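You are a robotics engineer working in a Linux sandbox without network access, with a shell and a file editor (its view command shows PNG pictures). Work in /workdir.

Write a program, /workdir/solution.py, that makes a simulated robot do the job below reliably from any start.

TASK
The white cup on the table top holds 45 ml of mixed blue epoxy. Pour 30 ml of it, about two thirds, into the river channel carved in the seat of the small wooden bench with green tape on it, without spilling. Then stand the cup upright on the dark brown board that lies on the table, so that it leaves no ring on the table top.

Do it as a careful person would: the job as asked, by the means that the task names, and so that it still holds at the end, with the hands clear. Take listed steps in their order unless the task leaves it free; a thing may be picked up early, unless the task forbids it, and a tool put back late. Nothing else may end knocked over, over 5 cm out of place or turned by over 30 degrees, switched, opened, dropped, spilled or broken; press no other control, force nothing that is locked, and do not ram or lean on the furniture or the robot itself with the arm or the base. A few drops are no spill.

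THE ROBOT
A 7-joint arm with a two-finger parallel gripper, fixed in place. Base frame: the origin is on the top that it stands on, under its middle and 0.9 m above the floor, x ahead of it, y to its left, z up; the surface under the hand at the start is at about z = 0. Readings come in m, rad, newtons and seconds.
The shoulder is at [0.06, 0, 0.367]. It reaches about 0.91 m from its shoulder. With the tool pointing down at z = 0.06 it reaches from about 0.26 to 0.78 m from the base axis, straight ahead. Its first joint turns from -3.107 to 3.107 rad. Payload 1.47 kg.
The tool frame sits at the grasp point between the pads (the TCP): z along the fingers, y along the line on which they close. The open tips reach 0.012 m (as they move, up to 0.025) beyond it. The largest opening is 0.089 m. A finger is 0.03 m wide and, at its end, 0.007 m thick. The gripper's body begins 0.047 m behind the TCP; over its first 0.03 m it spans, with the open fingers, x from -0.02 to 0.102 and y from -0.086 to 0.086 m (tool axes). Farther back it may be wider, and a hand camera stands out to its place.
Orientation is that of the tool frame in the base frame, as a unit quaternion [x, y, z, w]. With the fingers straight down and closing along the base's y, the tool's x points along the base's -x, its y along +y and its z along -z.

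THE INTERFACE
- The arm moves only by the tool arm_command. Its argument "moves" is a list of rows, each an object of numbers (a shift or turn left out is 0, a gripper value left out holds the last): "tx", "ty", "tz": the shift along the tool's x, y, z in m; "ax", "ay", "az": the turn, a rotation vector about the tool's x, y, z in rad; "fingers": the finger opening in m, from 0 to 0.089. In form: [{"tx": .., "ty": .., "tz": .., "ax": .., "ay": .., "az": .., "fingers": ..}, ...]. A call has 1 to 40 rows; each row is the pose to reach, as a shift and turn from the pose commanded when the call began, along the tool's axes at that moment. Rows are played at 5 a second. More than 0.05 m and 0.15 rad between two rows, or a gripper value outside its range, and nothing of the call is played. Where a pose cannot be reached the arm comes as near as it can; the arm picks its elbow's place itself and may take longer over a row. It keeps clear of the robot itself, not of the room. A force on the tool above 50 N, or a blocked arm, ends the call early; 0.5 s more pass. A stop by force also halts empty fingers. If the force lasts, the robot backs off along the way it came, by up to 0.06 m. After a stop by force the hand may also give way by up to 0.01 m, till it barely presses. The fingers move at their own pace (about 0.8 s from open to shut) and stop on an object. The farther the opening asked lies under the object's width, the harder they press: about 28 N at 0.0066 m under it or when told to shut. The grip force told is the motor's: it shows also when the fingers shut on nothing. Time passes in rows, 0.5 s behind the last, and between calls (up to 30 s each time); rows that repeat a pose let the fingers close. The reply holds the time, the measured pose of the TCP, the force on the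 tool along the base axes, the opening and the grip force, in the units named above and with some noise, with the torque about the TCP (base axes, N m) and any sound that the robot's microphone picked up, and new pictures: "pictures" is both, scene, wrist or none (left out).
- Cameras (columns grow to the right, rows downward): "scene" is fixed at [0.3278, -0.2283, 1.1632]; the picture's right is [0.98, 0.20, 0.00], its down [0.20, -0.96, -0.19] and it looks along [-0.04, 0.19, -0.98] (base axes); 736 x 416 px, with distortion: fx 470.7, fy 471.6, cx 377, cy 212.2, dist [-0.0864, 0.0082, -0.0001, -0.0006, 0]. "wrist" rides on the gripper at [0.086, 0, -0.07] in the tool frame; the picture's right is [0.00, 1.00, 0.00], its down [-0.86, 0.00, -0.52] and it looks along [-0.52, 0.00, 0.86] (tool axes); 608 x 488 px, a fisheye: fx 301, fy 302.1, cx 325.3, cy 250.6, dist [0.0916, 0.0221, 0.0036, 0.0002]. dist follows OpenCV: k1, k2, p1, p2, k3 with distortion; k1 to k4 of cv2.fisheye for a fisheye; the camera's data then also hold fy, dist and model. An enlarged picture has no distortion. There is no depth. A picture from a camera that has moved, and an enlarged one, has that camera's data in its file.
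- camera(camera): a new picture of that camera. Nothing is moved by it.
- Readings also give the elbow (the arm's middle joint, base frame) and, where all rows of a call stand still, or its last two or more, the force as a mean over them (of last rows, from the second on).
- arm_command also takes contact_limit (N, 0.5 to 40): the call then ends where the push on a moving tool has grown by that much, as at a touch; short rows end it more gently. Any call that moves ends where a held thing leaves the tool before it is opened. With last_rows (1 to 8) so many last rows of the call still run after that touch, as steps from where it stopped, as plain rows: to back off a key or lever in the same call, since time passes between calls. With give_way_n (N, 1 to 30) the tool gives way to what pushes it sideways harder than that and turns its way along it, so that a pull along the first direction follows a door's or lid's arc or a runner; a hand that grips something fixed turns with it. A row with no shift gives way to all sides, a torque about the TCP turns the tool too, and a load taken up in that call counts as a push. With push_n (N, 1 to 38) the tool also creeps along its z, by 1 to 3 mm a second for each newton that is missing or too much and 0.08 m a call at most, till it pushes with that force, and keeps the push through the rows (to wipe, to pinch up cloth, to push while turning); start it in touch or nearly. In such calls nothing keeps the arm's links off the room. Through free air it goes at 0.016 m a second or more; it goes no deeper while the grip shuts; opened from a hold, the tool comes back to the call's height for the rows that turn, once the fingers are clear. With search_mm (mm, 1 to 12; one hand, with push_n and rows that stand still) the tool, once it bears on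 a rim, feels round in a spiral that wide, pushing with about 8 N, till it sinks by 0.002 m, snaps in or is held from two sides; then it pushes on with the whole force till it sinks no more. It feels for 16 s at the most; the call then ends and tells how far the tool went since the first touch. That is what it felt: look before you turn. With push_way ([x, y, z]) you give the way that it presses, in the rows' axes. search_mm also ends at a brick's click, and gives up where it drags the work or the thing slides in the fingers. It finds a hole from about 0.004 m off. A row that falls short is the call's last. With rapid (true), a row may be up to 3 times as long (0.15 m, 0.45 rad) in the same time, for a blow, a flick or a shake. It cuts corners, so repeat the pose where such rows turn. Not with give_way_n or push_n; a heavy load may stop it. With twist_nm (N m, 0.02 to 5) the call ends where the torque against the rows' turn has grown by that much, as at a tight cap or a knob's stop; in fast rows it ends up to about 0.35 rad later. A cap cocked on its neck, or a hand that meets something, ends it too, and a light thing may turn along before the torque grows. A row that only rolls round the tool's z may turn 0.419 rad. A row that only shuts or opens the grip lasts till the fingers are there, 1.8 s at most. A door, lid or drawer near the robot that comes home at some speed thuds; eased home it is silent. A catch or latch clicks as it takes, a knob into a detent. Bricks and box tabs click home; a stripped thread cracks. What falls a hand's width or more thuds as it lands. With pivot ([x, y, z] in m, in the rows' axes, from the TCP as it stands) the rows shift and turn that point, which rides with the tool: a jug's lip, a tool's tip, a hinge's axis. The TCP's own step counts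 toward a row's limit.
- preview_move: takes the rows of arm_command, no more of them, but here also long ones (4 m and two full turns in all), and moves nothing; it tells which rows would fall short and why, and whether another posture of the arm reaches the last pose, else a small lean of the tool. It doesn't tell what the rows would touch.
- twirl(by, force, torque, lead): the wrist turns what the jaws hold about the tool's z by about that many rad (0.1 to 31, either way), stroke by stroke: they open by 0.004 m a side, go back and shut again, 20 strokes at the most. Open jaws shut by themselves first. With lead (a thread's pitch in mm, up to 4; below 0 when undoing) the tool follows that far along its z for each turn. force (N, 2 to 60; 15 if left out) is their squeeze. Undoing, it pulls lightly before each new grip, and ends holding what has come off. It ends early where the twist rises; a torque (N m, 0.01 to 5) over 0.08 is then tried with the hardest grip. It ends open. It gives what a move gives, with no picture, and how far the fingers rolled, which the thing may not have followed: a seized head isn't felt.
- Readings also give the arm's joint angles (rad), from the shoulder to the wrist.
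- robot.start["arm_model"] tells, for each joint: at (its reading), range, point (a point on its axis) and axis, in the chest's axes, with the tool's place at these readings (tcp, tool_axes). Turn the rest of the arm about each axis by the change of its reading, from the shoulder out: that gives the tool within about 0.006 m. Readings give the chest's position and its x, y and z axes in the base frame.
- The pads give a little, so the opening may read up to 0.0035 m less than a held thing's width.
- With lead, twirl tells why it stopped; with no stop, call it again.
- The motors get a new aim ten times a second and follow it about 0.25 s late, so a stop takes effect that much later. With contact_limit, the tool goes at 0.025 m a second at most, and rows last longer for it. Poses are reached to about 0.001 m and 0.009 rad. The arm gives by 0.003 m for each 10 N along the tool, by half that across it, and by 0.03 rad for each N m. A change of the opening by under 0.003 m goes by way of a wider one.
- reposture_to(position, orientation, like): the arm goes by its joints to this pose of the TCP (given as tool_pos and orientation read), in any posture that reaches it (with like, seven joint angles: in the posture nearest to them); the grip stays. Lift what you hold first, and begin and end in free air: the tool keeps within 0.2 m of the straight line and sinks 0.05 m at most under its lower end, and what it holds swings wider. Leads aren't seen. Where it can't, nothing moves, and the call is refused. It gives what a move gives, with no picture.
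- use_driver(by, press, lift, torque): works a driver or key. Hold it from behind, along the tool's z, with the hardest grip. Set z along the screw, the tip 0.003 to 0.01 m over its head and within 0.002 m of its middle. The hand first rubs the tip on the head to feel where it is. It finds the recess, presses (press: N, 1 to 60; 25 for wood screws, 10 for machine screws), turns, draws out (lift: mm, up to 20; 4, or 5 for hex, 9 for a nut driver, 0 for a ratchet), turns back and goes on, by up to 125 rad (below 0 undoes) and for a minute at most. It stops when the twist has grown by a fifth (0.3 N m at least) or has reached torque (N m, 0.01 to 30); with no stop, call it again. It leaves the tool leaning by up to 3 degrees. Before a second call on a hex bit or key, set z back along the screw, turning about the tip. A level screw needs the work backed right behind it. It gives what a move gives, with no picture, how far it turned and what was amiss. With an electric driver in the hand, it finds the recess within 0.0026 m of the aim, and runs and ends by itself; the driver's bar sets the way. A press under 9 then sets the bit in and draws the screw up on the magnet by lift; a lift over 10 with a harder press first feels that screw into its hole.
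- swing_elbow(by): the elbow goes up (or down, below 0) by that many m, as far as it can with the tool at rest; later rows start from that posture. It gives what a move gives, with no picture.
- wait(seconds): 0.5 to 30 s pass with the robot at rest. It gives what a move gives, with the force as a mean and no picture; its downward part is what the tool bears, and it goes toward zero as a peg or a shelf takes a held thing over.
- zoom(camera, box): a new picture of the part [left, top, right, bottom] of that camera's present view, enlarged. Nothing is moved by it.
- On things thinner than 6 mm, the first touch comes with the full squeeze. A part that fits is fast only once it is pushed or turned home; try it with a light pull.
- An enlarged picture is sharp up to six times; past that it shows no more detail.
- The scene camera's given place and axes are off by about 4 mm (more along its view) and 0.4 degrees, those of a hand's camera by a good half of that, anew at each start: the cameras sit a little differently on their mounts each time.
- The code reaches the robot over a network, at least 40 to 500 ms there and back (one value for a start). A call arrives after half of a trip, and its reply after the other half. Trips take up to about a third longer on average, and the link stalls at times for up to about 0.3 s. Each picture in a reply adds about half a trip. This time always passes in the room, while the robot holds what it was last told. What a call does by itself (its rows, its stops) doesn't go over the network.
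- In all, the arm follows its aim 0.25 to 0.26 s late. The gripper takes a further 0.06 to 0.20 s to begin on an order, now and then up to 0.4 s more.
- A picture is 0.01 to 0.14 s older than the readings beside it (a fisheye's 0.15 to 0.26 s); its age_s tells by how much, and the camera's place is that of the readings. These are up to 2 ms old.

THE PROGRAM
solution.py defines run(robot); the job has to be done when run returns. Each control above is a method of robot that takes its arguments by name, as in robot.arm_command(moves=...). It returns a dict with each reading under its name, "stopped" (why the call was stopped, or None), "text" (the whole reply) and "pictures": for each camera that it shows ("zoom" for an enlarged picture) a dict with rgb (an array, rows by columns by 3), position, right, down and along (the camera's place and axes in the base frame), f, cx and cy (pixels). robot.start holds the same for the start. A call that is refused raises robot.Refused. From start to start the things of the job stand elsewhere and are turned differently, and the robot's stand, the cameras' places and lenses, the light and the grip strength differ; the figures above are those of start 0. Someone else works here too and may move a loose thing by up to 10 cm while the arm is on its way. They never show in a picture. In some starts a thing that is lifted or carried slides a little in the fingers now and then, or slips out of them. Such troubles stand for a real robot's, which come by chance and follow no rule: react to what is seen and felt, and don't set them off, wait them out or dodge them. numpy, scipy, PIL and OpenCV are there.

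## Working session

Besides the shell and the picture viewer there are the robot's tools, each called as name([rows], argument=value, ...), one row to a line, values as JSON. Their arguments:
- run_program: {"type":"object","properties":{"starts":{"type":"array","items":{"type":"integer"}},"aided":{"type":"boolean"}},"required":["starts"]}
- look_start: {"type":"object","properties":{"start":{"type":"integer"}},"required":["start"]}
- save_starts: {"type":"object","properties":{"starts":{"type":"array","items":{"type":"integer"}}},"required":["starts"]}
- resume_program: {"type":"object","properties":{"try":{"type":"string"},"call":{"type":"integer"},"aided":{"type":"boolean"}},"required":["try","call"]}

Start 0 reads:
time_s: 0.0
tool_pos: [0.4443, 0.0594, 0.4833]
orientation: [0.001, 1.0, 0.0, 0.0]
ft_force: [0.8, 0.1, 0.1]
torque: [-0.02, -0.03, 0.0]
finger_gap: 0.0888
grip_force: 0.2
joint angles: [1.485, -0.618, -0.915, 1.857, -0.48, 1.679, -2.527]
elbow: [0.0893, -0.1474, 0.6227]
chest position: [0.0, -0.0002, 0.367]
chest axes: [[1.0, -0.0004, 0.0], [0.0004, 1.0, 0.0], [0.0, 0.0, 1.0]]
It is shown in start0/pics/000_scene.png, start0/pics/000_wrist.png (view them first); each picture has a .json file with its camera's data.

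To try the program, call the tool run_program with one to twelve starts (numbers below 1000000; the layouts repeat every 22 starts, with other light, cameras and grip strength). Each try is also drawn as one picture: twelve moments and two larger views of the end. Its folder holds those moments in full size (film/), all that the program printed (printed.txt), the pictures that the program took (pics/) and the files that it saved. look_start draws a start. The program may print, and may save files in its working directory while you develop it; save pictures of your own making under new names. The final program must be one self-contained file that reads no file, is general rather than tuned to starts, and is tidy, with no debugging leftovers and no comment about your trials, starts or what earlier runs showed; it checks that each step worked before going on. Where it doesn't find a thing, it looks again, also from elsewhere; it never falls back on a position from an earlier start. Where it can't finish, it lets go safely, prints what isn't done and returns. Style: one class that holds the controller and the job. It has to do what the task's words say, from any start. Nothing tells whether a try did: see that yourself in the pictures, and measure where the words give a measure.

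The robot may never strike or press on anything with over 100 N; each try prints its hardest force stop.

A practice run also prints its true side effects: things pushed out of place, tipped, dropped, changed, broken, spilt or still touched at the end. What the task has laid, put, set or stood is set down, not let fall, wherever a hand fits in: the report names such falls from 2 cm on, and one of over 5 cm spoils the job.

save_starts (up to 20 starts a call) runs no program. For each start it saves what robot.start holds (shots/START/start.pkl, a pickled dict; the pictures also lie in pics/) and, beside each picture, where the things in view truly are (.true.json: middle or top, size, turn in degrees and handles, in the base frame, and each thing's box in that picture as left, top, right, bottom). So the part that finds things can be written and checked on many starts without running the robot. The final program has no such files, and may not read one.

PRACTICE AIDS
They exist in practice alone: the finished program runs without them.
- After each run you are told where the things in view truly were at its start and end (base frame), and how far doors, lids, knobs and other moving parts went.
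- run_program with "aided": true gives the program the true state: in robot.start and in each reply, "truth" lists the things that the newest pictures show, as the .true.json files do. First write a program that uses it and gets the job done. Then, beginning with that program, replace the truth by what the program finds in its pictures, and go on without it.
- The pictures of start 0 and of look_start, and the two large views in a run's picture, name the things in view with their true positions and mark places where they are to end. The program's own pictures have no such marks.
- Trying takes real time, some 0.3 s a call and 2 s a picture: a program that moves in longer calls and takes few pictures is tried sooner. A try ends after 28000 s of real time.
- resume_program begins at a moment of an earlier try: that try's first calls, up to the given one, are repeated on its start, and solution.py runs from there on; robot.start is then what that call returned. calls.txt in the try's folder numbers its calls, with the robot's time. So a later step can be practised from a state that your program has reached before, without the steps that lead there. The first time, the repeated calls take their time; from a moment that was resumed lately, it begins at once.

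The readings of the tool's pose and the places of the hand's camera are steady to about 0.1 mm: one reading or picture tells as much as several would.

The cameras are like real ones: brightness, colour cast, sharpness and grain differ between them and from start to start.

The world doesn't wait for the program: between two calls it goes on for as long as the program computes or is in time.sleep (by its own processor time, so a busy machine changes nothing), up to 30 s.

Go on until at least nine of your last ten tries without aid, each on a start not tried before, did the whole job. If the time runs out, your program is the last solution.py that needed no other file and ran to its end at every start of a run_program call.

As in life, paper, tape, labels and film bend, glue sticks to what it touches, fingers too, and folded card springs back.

```bash
cd /workdir; ls -laR . | head -50; cat start0/pics/*.json; nproc; free -g; python3 -c "import cv2, scipy, numpy; print(cv2.__version__, scipy.__version__, numpy.__version__)"
```

```text
.:
total 16
drwxr-xr-x  4 agent agent 4096 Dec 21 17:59 .
drwxr-xr-x 22 root  root  4096 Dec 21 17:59 ..
drwxr-xr-x  2 agent agent 4096 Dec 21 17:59 pics
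drwxr-xr-x  3 agent agent 4096 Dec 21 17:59 start0

./pics:
total 8
drwxr-xr-x 2 agent agent 4096 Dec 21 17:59 .
drwxr-xr-x 4 agent agent 4096 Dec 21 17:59 ..

./start0:
total 12
drwxr-xr-x 3 agent agent 4096 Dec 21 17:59 .
drwxr-xr-x 4 agent agent 4096 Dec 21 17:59 ..
drwxr-xr-x 2 agent agent 4096 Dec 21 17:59 pics

./start0/pics:
total 812
drwxr-xr-x 2 agent agent   4096 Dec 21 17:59 .
drwxr-xr-x 3 agent agent   4096 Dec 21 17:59 ..
-rw-r--r-- 1 agent agent    276 Jan  1  1970 000_scene.json
-rw-r--r-- 1 agent agent 425387 Jan  1  1970 000_scene.png
-rw-r--r-- 1 agent agent    272 Jan  1  1970 000_wrist.json
-rw-r--r-- 1 agent agent 386845 Jan  1  1970 000_wrist.png
{"position": [0.3278, -0.2283, 1.1632], "right": [0.9797, 0.2005, 0.0], "down": [0.1967, -0.961, -0.1946], "along": [-0.039, 0.1907, -0.9809], "f": 470.7, "cx": 377.0, "cy": 212.2, "fy": 471.6, "dist": [-0.0864, 0.0082, -0.0001, -0.0006, 0], "model": "radial", "age_s": 0.037}{"position": [0.3589, 0.0588, 0.5533], "right": [0.0013, 1.0, -0.0008], "down": [0.8556, -0.0007, 0.5177], "along": [0.5177, -0.0014, -0.8556], "f": 301.0, "cx": 325.3, "cy": 250.6, "fy": 302.1, "dist": [0.0916, 0.0221, 0.0036, 0.0002], "model": "fisheye", "age_s": 0.245}2
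               total        used        free      shared  buff/cache   available
Mem:               3           0           3           0           0           3
Swap:              0           0           0
4.12.0 1.16.1 2.3.5
```

View /workdir/start0/pics/000_scene.png

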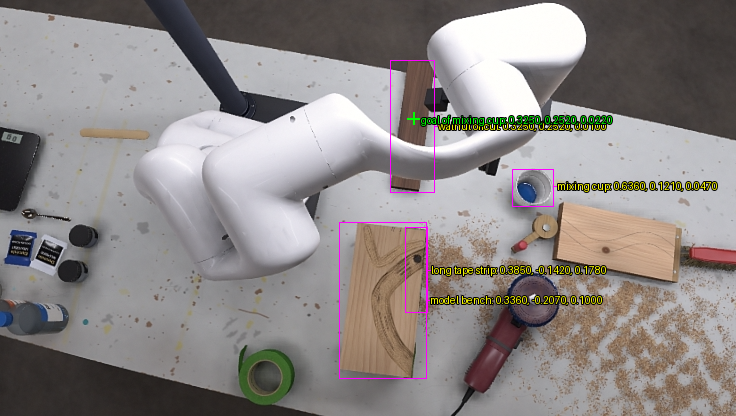

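View /workdir/start0/pics/000_wrist.png

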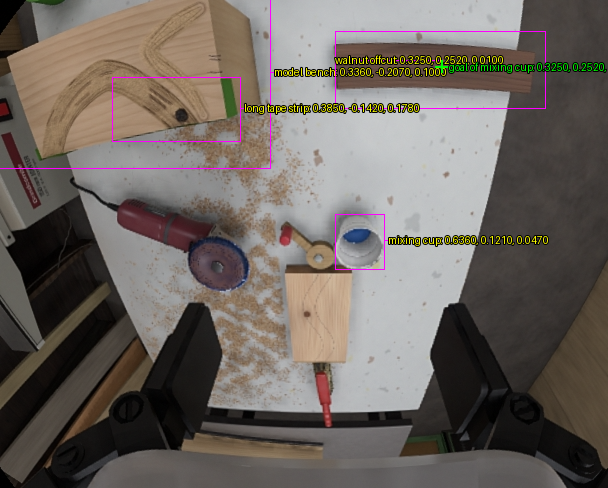

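save_starts(starts=[0,1,2,3,4,5,6,7,8,9,10,11,12,13,14,15,16,17,18,19])

```text
shots/0: start.pkl, pics/000_scene.true.json, pics/000_wrist.true.json
shots/1: start.pkl, pics/000_scene.true.json, pics/000_wrist.true.json
shots/2: start.pkl, pics/000_scene.true.json, pics/000_wrist.true.json
shots/3: start.pkl, pics/000_scene.true.json, pics/000_wrist.true.json
shots/4: start.pkl, pics/000_scene.true.json, pics/000_wrist.true.json
shots/5: start.pkl, pics/000_scene.true.json, pics/000_wrist.true.json
shots/6: start.pkl, pics/000_scene.true.json, pics/000_wrist.true.json
shots/7: start.pkl, pics/000_scene.true.json, pics/000_wrist.true.json
shots/8: start.pkl, pics/000_scene.true.json, pics/000_wrist.true.json
shots/9: start.pkl, pics/000_scene.true.json, pics/000_wrist.true.json
shots/10: start.pkl, pics/000_scene.true.json, pics/000_wrist.true.json
shots/11: start.pkl, pics/000_scene.true.json, pics/000_wrist.true.json
shots/12: start.pkl, pics/000_scene.true.json, pics/000_wrist.true.json
shots/13: start.pkl, pics/000_scene.true.json, pics/000_wrist.true.json
shots/14: start.pkl, pics/000_scene.true.json, pics/000_wrist.true.json
shots/15: start.pkl, pics/000_scene.true.json, pics/000_wrist.true.json
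shots/16: start.pkl, pics/000_scene.true.json, pics/000_wrist.true.json
shots/17: start.pkl, pics/000_scene.true.json, pics/000_wrist.true.json
shots/18: start.pkl, pics/000_scene.true.json, pics/000_wrist.true.json
shots/19: start.pkl, pics/000_scene.true.json, pics/000_wrist.true.json
```

```bash
cd /workdir; ls -R shots/0; cat shots/0/pics/*.true.json; python3 -c "
import pickle
d=pickle.load(open('shots/0/start.pkl','rb'))
for k,v in d.items():
    if k=='pictures':
        for c,p in v.items():
            print(c,{a:(b if a!='rgb' else b.shape) for a,b in p.items()})
    else: print(k,repr(v))
"
```

```text
shots/0:
pics
start.pkl

shots/0/pics:
000_scene.json
000_scene.png
000_scene.true.json
000_wrist.json
000_wrist.png
000_wrist.true.json
{"time_s": 0.0, "things": [{"name": "mixing cup", "centre": [0.636, 0.121, 0.047], "size": [0.088, 0.086, 0.095], "yaw": 14.0, "tilt": 0, "foot_top_z": [0.0, 0.095], "box": [512, 169, 553, 206]}, {"name": "model bench", "centre": [0.336, -0.207, 0.1], "size": [0.296, 0.144, 0.2], "yaw": 95.0, "tilt": 0, "foot_top_z": [0.0, 0.2], "box": [339, 222, 426, 378]}, {"name": "walnut offcut", "centre": [0.325, 0.252, 0.01], "size": [0.073, 0.354, 0.019], "yaw": 3.0, "tilt": 0, "foot_top_z": [0.0, 0.019], "box": [390, 60, 434, 192]}, {"name": "long tape strip", "centre": [0.385, -0.142, 0.178], "size": [0.181, 0.054, 0.037], "yaw": 95.0, "tilt": 90, "foot_top_z": [0.151, 0.205], "box": [405, 227, 427, 312]}]}{"time_s": 0.0, "things": [{"name": "mixing cup", "centre": [0.636, 0.121, 0.047], "size": [0.088, 0.086, 0.095], "yaw": 14.0, "tilt": 0, "foot_top_z": [0.0, 0.095], "box": [335, 214, 384, 269]}, {"name": "model bench", "centre": [0.336, -0.207, 0.1], "size": [0.296, 0.144, 0.2], "yaw": 95.0, "tilt": 0, "foot_top_z": [0.0, 0.2], "box":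 [-13, -20, 270, 168]}, {"name": "walnut offcut", "centre": [0.325, 0.252, 0.01], "size": [0.073, 0.354, 0.019], "yaw": 3.0, "tilt": 0, "foot_top_z": [0.0, 0.019], "box": [335, 31, 545, 108]}, {"name": "long tape strip", "centre": [0.385, -0.142, 0.178], "size": [0.181, 0.054, 0.037], "yaw": 95.0, "tilt": 90, "foot_top_z": [0.151, 0.205], "box": [112, 77, 240, 141]}]}stopped None
text 'time_s: 0.0\ntool_pos: [0.4443, 0.0594, 0.4833]\norientation: [0.001, 1.0, 0.0, 0.0]\nft_force: [0.8, 0.1, 0.1]\ntorque: [-0.02, -0.03, 0.0]\nfinger_gap: 0.0888\ngrip_force: 0.2\njoint angles: [1.485, -0.618, -0.915, 1.857, -0.48, 1.679, -2.527]\nelbow: [0.0893, -0.1474, 0.6227]\nchest position: [0.0, -0.0002, 0.367]\nchest axes: [[1.0, -0.0004, 0.0], [0.0004, 1.0, 0.0], [0.0, 0.0, 1.0]]'
time_s 0.0
tool_pos [0.4443, 0.0594, 0.4833]
orientation [0.001, 1.0, 0.0, 0.0]
ft_force [0.8, 0.1, 0.1]
torque [-0.02, -0.03, 0.0]
finger_gap 0.0888
grip_force 0.2
joint angles [1.485, -0.618, -0.915, 1.857, -0.48, 1.679, -2.527]
elbow [0.0893, -0.1474, 0.6227]
chest position [0.0, -0.0002, 0.367]
chest axes [[1.0, -0.0004, 0.0], [0.0004, 1.0, 0.0], [0.0, 0.0, 1.0]]
scene {'position': array([ 0.3278, -0.2283,  1.1632]), 'right': array([0.9797, 0.2005, 0.    ]), 'down': array([ 0.1967, -0.961 , -0.1946]), 'along': array([-0.039 ,  0.1907, -0.9809]), 'f': 470.7, 'cx': 377.0, 'cy': 212.2, 'fy': 471.6, 'dist': array([-0.0864,  0.0082, -0.0001, -0.0006,  0.    ]), 'model': 'radial', 'age_s': 0.037, 'rgb': (416, 736, 3)}
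wrist {'position': array([0.3589, 0.0588, 0.5533]), 'right': array([ 1.3e-03,  1.0e+00, -8.0e-04]), 'down': array([ 8.556e-01, -7.000e-04,  5.177e-01]), 'along': array([ 0.5177, -0.0014, -0.8556]), 'f': 301.0, 'cx': 325.3, 'cy': 250.6, 'fy': 302.1, 'dist': array([0.0916, 0.0221, 0.0036, 0.0002]), 'model': 'fisheye', 'age_s': 0.245, 'rgb': (488, 608, 3)}
arm_model {'at': [1.48458, -0.61697, -0.91525, 1.85616, -0.47979, 1.67901, -2.52741], 'range': [[-3.05433, 3.05433], [-2.02458, 2.05949], [-3.05433, 3.05433], [-0.05236, 3.15905], [-3.05433, 3.05433], [-1.65806, 3.10669], [-3.05433, 3.05433]], 'point': [[0.06, 0.0, 0.0], [0.06, 0.0, 0.0], [0.0454, -0.1689, 0.239], [0.0891, -0.1465, 0.2575], [0.382, 0.0159, 0.3631], [0.382, 0.0159, 0.3631], [0.4442, 0.0596, 0.2662]], 'axis': [[0.0, 0.0, 1.0], [-0.9963, 0.0862, 0.0], [-0.0499, -0.5765, 0.8156], [-0.5516, 0.6967, 0.4587], [0.813, 0.572, 0.1088], [-0.5754, 0.8178, -0.0002], [0.0007, 0.0003, -1.0]], 'slides': [False, False, False, False, False, False, False], 'tcp': [0.4444, 0.0597, 0.1164], 'tool_axes': [[-1.0, 0.001, -0.0007], [0.001, 1.0, 0.0003], [0.0007, 0.0003, -1.0]]}
```

save_starts(starts=[20,21,22,23,24,25,26,27,28,29,30,31,32,33,34,35,36,37,38,39])

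```text
shots/20: start.pkl, pics/000_scene.true.json, pics/000_wrist.true.json
shots/21: start.pkl, pics/000_scene.true.json, pics/000_wrist.true.json
shots/22: start.pkl, pics/000_scene.true.json, pics/000_wrist.true.json
shots/23: start.pkl, pics/000_scene.true.json, pics/000_wrist.true.json
shots/24: start.pkl, pics/000_scene.true.json, pics/000_wrist.true.json
shots/25: start.pkl, pics/000_scene.true.json, pics/000_wrist.true.json
shots/26: start.pkl, pics/000_scene.true.json, pics/000_wrist.true.json
shots/27: start.pkl, pics/000_scene.true.json, pics/000_wrist.true.json
shots/28: start.pkl, pics/000_scene.true.json, pics/000_wrist.true.json
shots/29: start.pkl, pics/000_scene.true.json, pics/000_wrist.true.json
shots/30: start.pkl, pics/000_scene.true.json, pics/000_wrist.true.json
shots/31: start.pkl, pics/000_scene.true.json, pics/000_wrist.true.json
shots/32: start.pkl, pics/000_scene.true.json, pics/000_wrist.true.json
shots/33: start.pkl, pics/000_scene.true.json, pics/000_wrist.true.json
shots/34: start.pkl, pics/000_scene.true.json, pics/000_wrist.true.json
shots/35: start.pkl, pics/000_scene.true.json, pics/000_wrist.true.json
shots/36: start.pkl, pics/000_scene.true.json, pics/000_wrist.true.json
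shots/37: start.pkl, pics/000_scene.true.json, pics/000_wrist.true.json
shots/38: start.pkl, pics/000_scene.true.json, pics/000_wrist.true.json
shots/39: start.pkl, pics/000_scene.true.json, pics/000_wrist.true.json
```

```bash
cd /workdir; mkdir -p dev out; cat > dev/mont.py <<'E'
import pickle, json, numpy as np, cv2
for s in range(40):
    d=pickle.load(open(f'shots/{s}/start.pkl','rb'))
    t=json.load(open(f'shots/{s}/pics/000_scene.true.json'))['things']
    t2=json.load(open(f'shots/{s}/pics/000_wrist.true.json'))['things']
    T={x['name']:x for x in t+t2}
    print(s,d['tool_pos'],d['pictures']['scene']['position'],d['pictures']['scene']['along'], d['joint angles'])
    for k,x in T.items(): print('    ',k,x['centre'],x['size'],x['yaw'],x['foot_top_z'])
for g in range(4):
    ims=[]
    for s in range(g*6,g*6+6):
        d=pickle.load(open(f'shots/{s}/start.pkl','rb'))
        im=d['pictures']['scene']['rgb'][:,:,::-1].copy()
        cv2.putText(im,str(s),(5,25),0,1,(0,255,255),2)
        ims.append(im)
    cv2.imwrite(f'out/m{g}.png',np.vstack([np.hstack(ims[i:i+2]) for i in (0,2,4)]))
E
python3 dev/mont.py
```

```text
0 [0.4443, 0.0594, 0.4833] [ 0.3278 -0.2283  1.1632] [-0.039   0.1907 -0.9809] [1.485, -0.618, -0.915, 1.857, -0.48, 1.679, -2.527]
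     mixing cup [0.636, 0.121, 0.047] [0.088, 0.086, 0.095] 14.0 [0.0, 0.095]
     model bench [0.336, -0.207, 0.1] [0.296, 0.144, 0.2] 95.0 [0.0, 0.2]
     walnut offcut [0.325, 0.252, 0.01] [0.073, 0.354, 0.019] 3.0 [0.0, 0.019]
     long tape strip [0.385, -0.142, 0.178] [0.181, 0.054, 0.037] 95.0 [0.151, 0.205]
1 [0.371, 0.378, 0.5073] [0.4863 0.242  1.2184] [-0.1237 -0.2072 -0.9704] [0.775, 0.084, 0.115, 1.422, -0.01, 1.635, -2.251]
     mixing cup [0.355, 0.043, 0.047] [0.088, 0.086, 0.095] 173.0 [0.0, 0.095]
     model bench [0.414, -0.194, 0.1] [0.296, 0.144, 0.2] -140.0 [0.0, 0.2]
     walnut offcut [0.558, 0.223, 0.01] [0.073, 0.354, 0.019] -174.0 [0.0, 0.019]
2 [0.351, -0.1544, 0.4815] [ 0.5638 -0.1642  1.2055] [ 0.0649  0.1389 -0.9882] [-1.71, -0.794, 0.73, 2.016, 0.504, 1.751, 2.089]
     mixing cup [0.536, -0.302, 0.047] [0.088, 0.086, 0.095] 157.0 [0.0, 0.095]
     model bench [0.721, 0.171, 0.1] [0.296, 0.144, 0.2] -109.0 [0.0, 0.2]
     walnut offcut [0.801, -0.317, 0.01] [0.073, 0.354, 0.019] -41.0 [0.0, 0.019]Traceback (most recent call last):
  File "/workdir/dev/mont.py", line 8, in <module>
    for k,x in T.items(): print('    ',k,x['centre'],x['size'],x['yaw'],x['foot_top_z'])
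                                                     ~^^^^^^^^
KeyError: 'size'
```

View /workdir/out/m0.png

```text
The path /workdir/out/m0.png does not exist. Please provide a valid path.
```

```bash
cd /workdir; cat shots/2/pics/*.true.json; echo; sed -i "s/print('    ',k,x\['centre'\].*/print('    ',k,x.get('centre'),x.get('size'),x.get('yaw'),x.get('foot_top_z')) if 'tape' not in k else None/; s/range(40)/range(24)/" dev/mont.py; python3 dev/mont.py
```

```text
{"time_s": 0.0, "things": [{"name": "mixing cup", "centre": [0.536, -0.302, 0.047], "size": [0.088, 0.086, 0.095], "yaw": 157.0, "tilt": 0, "foot_top_z": [0.0, 0.095], "box": [371, 317, 405, 352]}, {"name": "model bench", "centre": [0.721, 0.171, 0.1], "size": [0.296, 0.144, 0.2], "yaw": -109.0, "tilt": 0, "foot_top_z": [0.0, 0.2], "box": [339, 68, 411, 203]}, {"name": "walnut offcut", "centre": [0.801, -0.317, 0.01], "size": [0.073, 0.354, 0.019], "yaw": -41.0, "tilt": 0, "foot_top_z": [0.0, 0.019], "box": [446, 228, 504, 361]}, {"name": "rasp disc", "centre": [0.233, -0.057, 0.101], "moves": "turns", "axis": [0.0, 0.0, 1.0], "pivot": [0.233, -0.057, 0.1], "now": 0.0, "shut_open": [0.0, 360.0], "box": [215, 273, 263, 316]}]}{"time_s": 0.0, "things": [{"name": "mixing cup", "centre": [0.536, -0.302, 0.047], "size": [0.088, 0.086, 0.095], "yaw": 157.0, "tilt": 0, "foot_top_z": [0.0, 0.095], "box": [217, 212, 266, 268]}, {"name": "model bench", "centre": [0.721, 0.171, 0.1], "size": [0.296, 0.144, 0.2], "yaw": -109.0, "tilt": 0, "foot_top_z": [0.0, 0.2], "box": [387, 253, 561, 396]}, {"name": "walnut offcut", "centre": [0.801, -0.317, 0.01], "size": [0.073, 0.354, 0.019], "yaw": -41.0, "tilt": 0, "foot_top_z": [0.0, 0.019], "box": [191, 272, 321, 362]}, {"name": "rasp disc", "centre": [0.233, -0.057, 0.101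], "moves": "turns", "axis": [0.0, 0.0, 1.0], "pivot": [0.233, -0.057, 0.1], "now": 0.0, "shut_open": [0.0, 360.0], "box": [346, 11, 441, 107]}]}
0 [0.4443, 0.0594, 0.4833] [ 0.3278 -0.2283  1.1632] [-0.039   0.1907 -0.9809] [1.485, -0.618, -0.915, 1.857, -0.48, 1.679, -2.527]
     mixing cup [0.636, 0.121, 0.047] [0.088, 0.086, 0.095] 14.0 [0.0, 0.095]
     model bench [0.336, -0.207, 0.1] [0.296, 0.144, 0.2] 95.0 [0.0, 0.2]
     walnut offcut [0.325, 0.252, 0.01] [0.073, 0.354, 0.019] 3.0 [0.0, 0.019]
1 [0.371, 0.378, 0.5073] [0.4863 0.242  1.2184] [-0.1237 -0.2072 -0.9704] [0.775, 0.084, 0.115, 1.422, -0.01, 1.635, -2.251]
     mixing cup [0.355, 0.043, 0.047] [0.088, 0.086, 0.095] 173.0 [0.0, 0.095]
     model bench [0.414, -0.194, 0.1] [0.296, 0.144, 0.2] -140.0 [0.0, 0.2]
     walnut offcut [0.558, 0.223, 0.01] [0.073, 0.354, 0.019] -174.0 [0.0, 0.019]
2 [0.351, -0.1544, 0.4815] [ 0.5638 -0.1642  1.2055] [ 0.0649  0.1389 -0.9882] [-1.71, -0.794, 0.73, 2.016, 0.504, 1.751, 2.089]
     mixing cup [0.536, -0.302, 0.047] [0.088, 0.086, 0.095] 157.0 [0.0, 0.095]
     model bench [0.721, 0.171, 0.1] [0.296, 0.144, 0.2] -109.0 [0.0, 0.2]
     walnut offcut [0.801, -0.317, 0.01] [0.073, 0.354, 0.019] -41.0 [0.0, 0.019]
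     rasp disc [0.233, -0.057, 0.101] None None None
3 [0.367, -0.1485, 0.471] [0.5344 0.1244 1.2633] [-0.0787 -0.0745 -0.9941] [-1.693, -0.78, 0.77, 2.023, 0.518, 1.716, 2.135]
     mixing cup [0.284, 0.103, 0.047] [0.088, 0.086, 0.095] 27.0 [0.0, 0.095]
     model bench [0.49, -0.147, 0.1] [0.296, 0.144, 0.2] 83.0 [0.0, 0.2]
     walnut offcut [0.592, 0.207, 0.01] [0.073, 0.354, 0.019] -50.0 [0.0, 0.019]
4 [0.4243, -0.1595, 0.5191] [ 0.8456 -0.0237  1.1566] [-0.1234 -0.0753 -0.9895] [-0.73, -0.236, 0.262, 1.726, 0.061, 1.644, 2.672]
     mixing cup [0.672, 0.007, 0.047] [0.088, 0.086, 0.095] 29.0 [0.0, 0.095]
     model bench [0.953, 0.009, 0.1] [0.296, 0.144, 0.2] 7.0 [0.0, 0.2]
     walnut offcut [0.916, -0.271, 0.01] [0.073, 0.354, 0.019] -93.0 [0.0, 0.019]
5 [0.3905, -0.2658, 0.4421] [0.9174 0.0303 1.1203] [-0.3614 -0.1056 -0.9264] [-0.75, -0.185, 0.066, 1.909, 0.012, 1.419, 2.454]
     mixing cup [0.596, -0.327, 0.047] [0.088, 0.086, 0.095] -164.0 [0.0, 0.095]
     model bench [0.696, 0.106, 0.1] [0.296, 0.144, 0.2] 91.0 [0.0, 0.2]
     walnut offcut [0.804, -0.279, 0.01] [0.073, 0.354, 0.019] 19.0 [0.0, 0.019]
     rasp disc [0.233, -0.057, 0.101] None None None
6 [0.4165, 0.3021, 0.4548] [0.5233 0.5442 1.1832] [ 0.0318 -0.2109 -0.977 ] [0.592, -0.035, 0.108, 1.714, 0.003, 1.463, -2.442]
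     mixing cup [0.48, 0.026, 0.047] [0.088, 0.086, 0.095] -2.0 [0.0, 0.095]
     model bench [0.55, 0.484, 0.1] [0.296, 0.144, 0.2] 51.0 [0.0, 0.2]
     walnut offcut [0.854, 0.259, 0.01] [0.073, 0.354, 0.019] 120.0 [0.0, 0.019]
7 [0.1683, 0.3838, 0.4783] [0.2164 0.4271 1.2623] [ 0.0522 -0.1341 -0.9896] [1.173, -0.257, 0.103, 1.873, 0.026, 1.524, -1.871]
     mixing cup [0.305, 0.255, 0.047] [0.088, 0.086, 0.095] -136.0 [0.0, 0.095]
     model bench [0.456, 0.117, 0.1] [0.296, 0.144, 0.2] -149.0 [0.0, 0.2]
     walnut offcut [0.269, 0.591, 0.01] [0.073, 0.354, 0.019] -176.0 [0.0, 0.019]
8 [0.338, -0.3158, 0.5341] [0.7909 0.015  1.112 ] [-0.2526 -0.175  -0.9516] [-0.497, -0.138, -0.311, 1.587, -0.042, 1.688, 2.33]
     mixing cup [0.625, -0.221, 0.047] [0.088, 0.086, 0.095] -14.0 [0.0, 0.095]
     model bench [0.762, -0.046, 0.1] [0.296, 0.144, 0.2] 166.0 [0.0, 0.2]
     walnut offcut [0.639, -0.341, 0.01] [0.073, 0.354, 0.019] -93.0 [0.0, 0.019]
9 [0.2085, -0.4489, 0.4535] [ 0.8633 -0.1805  1.1792] [-0.3395 -0.0387 -0.9398] [-1.285, -0.016, 0.033, 1.696, 0.0, 1.461, 1.89]
     mixing cup [0.569, -0.169, 0.047] [0.088, 0.086, 0.095] 108.0 [0.0, 0.095]
     model bench [0.764, -0.056, 0.1] [0.296, 0.144, 0.2] -70.0 [0.0, 0.2]
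     walnut offcut [0.622, -0.474, 0.01] [0.073, 0.354, 0.019] 142.0 [0.0, 0.019]
10 [0.3532, 0.2986, 0.5408] [ 0.0572 -0.218   1.0953] [ 0.2631  0.2434 -0.9336] [0.674, -0.133, 0.106, 1.566, 0.014, 1.705, -2.36]
     mixing cup [0.586, 0.027, 0.047] [0.088, 0.086, 0.095] -91.0 [0.0, 0.095]
     model bench [0.251, -0.23, 0.1] [0.296, 0.144, 0.2] 9.0 [0.0, 0.2]
     walnut offcut [0.371, 0.096, 0.01] [0.073, 0.354, 0.019] 169.0 [0.0, 0.019]
11 [0.4067, -0.2811, 0.4846] [ 0.7055 -0.1189  1.1511] [-0.1889 -0.0115 -0.9819] [-0.721, -0.091, 0.038, 1.689, 0.003, 1.543, 2.457]
     mixing cup [0.735, -0.355, 0.047] [0.088, 0.086, 0.095] -3.0 [0.0, 0.095]
     model bench [0.567, -0.076, 0.1] [0.296, 0.144, 0.2] -153.0 [0.0, 0.2]
     walnut offcut [0.543, -0.502, 0.01] [0.073, 0.354, 0.019] 98.0 [0.0, 0.019]
12 [0.0795, -0.3749, 0.4867] [ 0.5605 -0.5407  1.1101] [-0.2464  0.058  -0.9674] [-1.637, -0.328, 0.094, 1.913, 0.03, 1.555, 1.593]
     mixing cup [0.3, -0.468, 0.047] [0.088, 0.086, 0.095] -172.0 [0.0, 0.095]
     model bench [0.55, -0.642, 0.1] [0.296, 0.144, 0.2] -136.0 [0.0, 0.2]
     walnut offcut [0.19, -0.624, 0.01] [0.073, 0.354, 0.019] 23.0 [0.0, 0.019]
     rasp disc [0.124, -0.205, 0.101] None None None
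13 [0.3987, -0.2821, 0.4867] [0.2049 0.1237 1.2318] [ 0.2067 -0.112  -0.972 ] [-0.737, -0.108, 0.038, 1.702, 0.003, 1.548, 2.443]
     mixing cup [0.272, 0.127, 0.047] [0.088, 0.086, 0.095] 22.0 [0.0, 0.095]
     model bench [0.275, -0.257, 0.1] [0.296, 0.144, 0.2] -175.0 [0.0, 0.2]
     walnut offcut [0.568, 0.153, 0.01] [0.073, 0.354, 0.019] -71.0 [0.0, 0.019]
14 [0.3083, -0.3298, 0.5232] [ 0.4085 -0.2984  1.2678] [-0.1806  0.2127 -0.9603] [-0.972, -0.171, 0.04, 1.662, 0.007, 1.653, 2.21]
     mixing cup [0.465, 0.027, 0.047] [0.088, 0.086, 0.095] 48.0 [0.0, 0.095]
     model bench [0.336, -0.379, 0.1] [0.296, 0.144, 0.2] 72.0 [0.0, 0.2]
     walnut offcut [0.292, 0.319, 0.01] [0.073, 0.354, 0.019] 73.0 [0.0, 0.019]
15 [0.1441, -0.3341, 0.5227] [ 0.5928 -0.5441  1.2463] [-0.079   0.2083 -0.9749] [-1.429, -0.398, 0.077, 1.864, 0.03, 1.674, 1.785]
     mixing cup [0.473, -0.227, 0.047] [0.088, 0.086, 0.095] 47.0 [0.0, 0.095]
     model bench [0.879, -0.205, 0.1] [0.296, 0.144, 0.2] -108.0 [0.0, 0.2]
     walnut offcut [0.659, -0.563, 0.01] [0.073, 0.354, 0.019] 116.0 [0.0, 0.019]
16 [0.467, 0.2587, 0.5252] [0.2084 0.1297 1.2723] [ 0.1264  0.1486 -0.9808] [0.316, 0.08, 0.271, 1.375, -0.023, 1.688, -2.56]
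     mixing cup [0.239, 0.287, 0.047] [0.088, 0.086, 0.095] -141.0 [0.0, 0.095]
     model bench [0.49, 0.183, 0.1] [0.296, 0.144, 0.2] 129.0 [0.0, 0.2]
     walnut offcut [0.266, 0.615, 0.01] [0.073, 0.354, 0.019] 90.0 [0.0, 0.019]
17 [0.1044, 0.4509, 0.4912] [0.5799 0.3528 1.1727] [-0.3116 -0.1693 -0.935 ] [1.312, -0.063, 0.152, 1.641, 0.01, 1.564, -1.677]
     mixing cup [0.368, 0.287, 0.047] [0.088, 0.086, 0.095] 11.0 [0.0, 0.095]
     model bench [0.507, 0.042, 0.1] [0.296, 0.144, 0.2] -42.0 [0.0, 0.2]
     walnut offcut [0.214, 0.409, 0.01] [0.073, 0.354, 0.019] 149.0 [0.0, 0.019]
18 [0.2476, -0.3951, 0.4364] [0.7563 0.0396 1.2035] [-0.0978 -0.2838 -0.9539] [-1.18, -0.141, 0.049, 1.881, 0.007, 1.401, 2.009]
     mixing cup [0.65, -0.354, 0.047] [0.088, 0.086, 0.095] -4.0 [0.0, 0.095]
     model bench [0.803, -0.082, 0.1] [0.296, 0.144, 0.2] 6.0 [0.0, 0.2]
     walnut offcut [0.922, -0.441, 0.01] [0.073, 0.354, 0.019] 85.0 [0.0, 0.019]
19 [0.4757, 0.2153, 0.4442] [ 0.323  -0.3312  1.1529] [-0.1377  0.2404 -0.9608] [0.396, -0.037, 0.08, 1.745, 0.003, 1.433, -2.665]
     mixing cup [0.493, 0.012, 0.047] [0.088, 0.086, 0.095] 49.0 [0.0, 0.095]
     model bench [0.225, -0.301, 0.1] [0.296, 0.144, 0.2] 150.0 [0.0, 0.2]
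     walnut offcut [0.346, 0.069, 0.01] [0.073, 0.354, 0.019] -168.0 [0.0, 0.019]
20 [0.3025, 0.1054, 0.5081] [ 0.7523 -0.2798  1.2558] [-0.0504  0.2406 -0.9693] [1.07, -0.745, -0.363, 2.084, -0.248, 1.763, -2.393]
     mixing cup [0.866, -0.204, 0.047] [0.088, 0.086, 0.095] 96.0 [0.0, 0.095]
     model bench [0.952, 0.022, 0.1] [0.296, 0.144, 0.2] 15.0 [0.0, 0.2]
     walnut offcut [0.672, -0.269, 0.01] [0.073, 0.354, 0.019] -7.0 [0.0, 0.019]
     rasp disc [0.333, -0.057, 0.101] None None None
21 [0.3112, -0.2157, 0.4809] [ 0.7204 -0.049   1.2559] [-0.0919 -0.029  -0.9953] [-0.709, -0.476, 0.0, 2.051, 0.0, 1.567, 2.433]
     mixing cup [0.603, -0.094, 0.047] [0.088, 0.086, 0.095] -19.0 [0.0, 0.095]
     model bench [0.805, 0.187, 0.1] [0.296, 0.144, 0.2] -155.0 [0.0, 0.2]
     walnut offcut [0.741, -0.44, 0.01] [0.073, 0.354, 0.019] 81.0 [0.0, 0.019]
     rasp disc [0.233, -0.057, 0.101] None None None
22 [0.4736, 0.2471, 0.4602] [ 0.6494 -0.1973  1.1329] [-0.3588  0.1698 -0.9179] [0.365, 0.017, 0.176, 1.639, -0.003, 1.485, -2.599]
     mixing cup [0.636, 0.121, 0.047] [0.088, 0.086, 0.095] 14.0 [0.0, 0.095]
     model bench [0.336, -0.207, 0.1] [0.296, 0.144, 0.2] 95.0 [0.0, 0.2]
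     walnut offcut [0.325, 0.252, 0.01] [0.073, 0.354, 0.019] 3.0 [0.0, 0.019]
23 [0.3783, 0.1012, 0.5084] [0.6091 0.1555 1.2092] [-0.2242 -0.1632 -0.9608] [1.37, -0.649, -0.663, 1.922, -0.387, 1.745, -2.4]
     mixing cup [0.355, 0.043, 0.047] [0.088, 0.086, 0.095] 173.0 [0.0, 0.095]
     model bench [0.414, -0.194, 0.1] [0.296, 0.144, 0.2] -140.0 [0.0, 0.2]
     walnut offcut [0.558, 0.223, 0.01] [0.073, 0.354, 0.019] -174.0 [0.0, 0.019]
```

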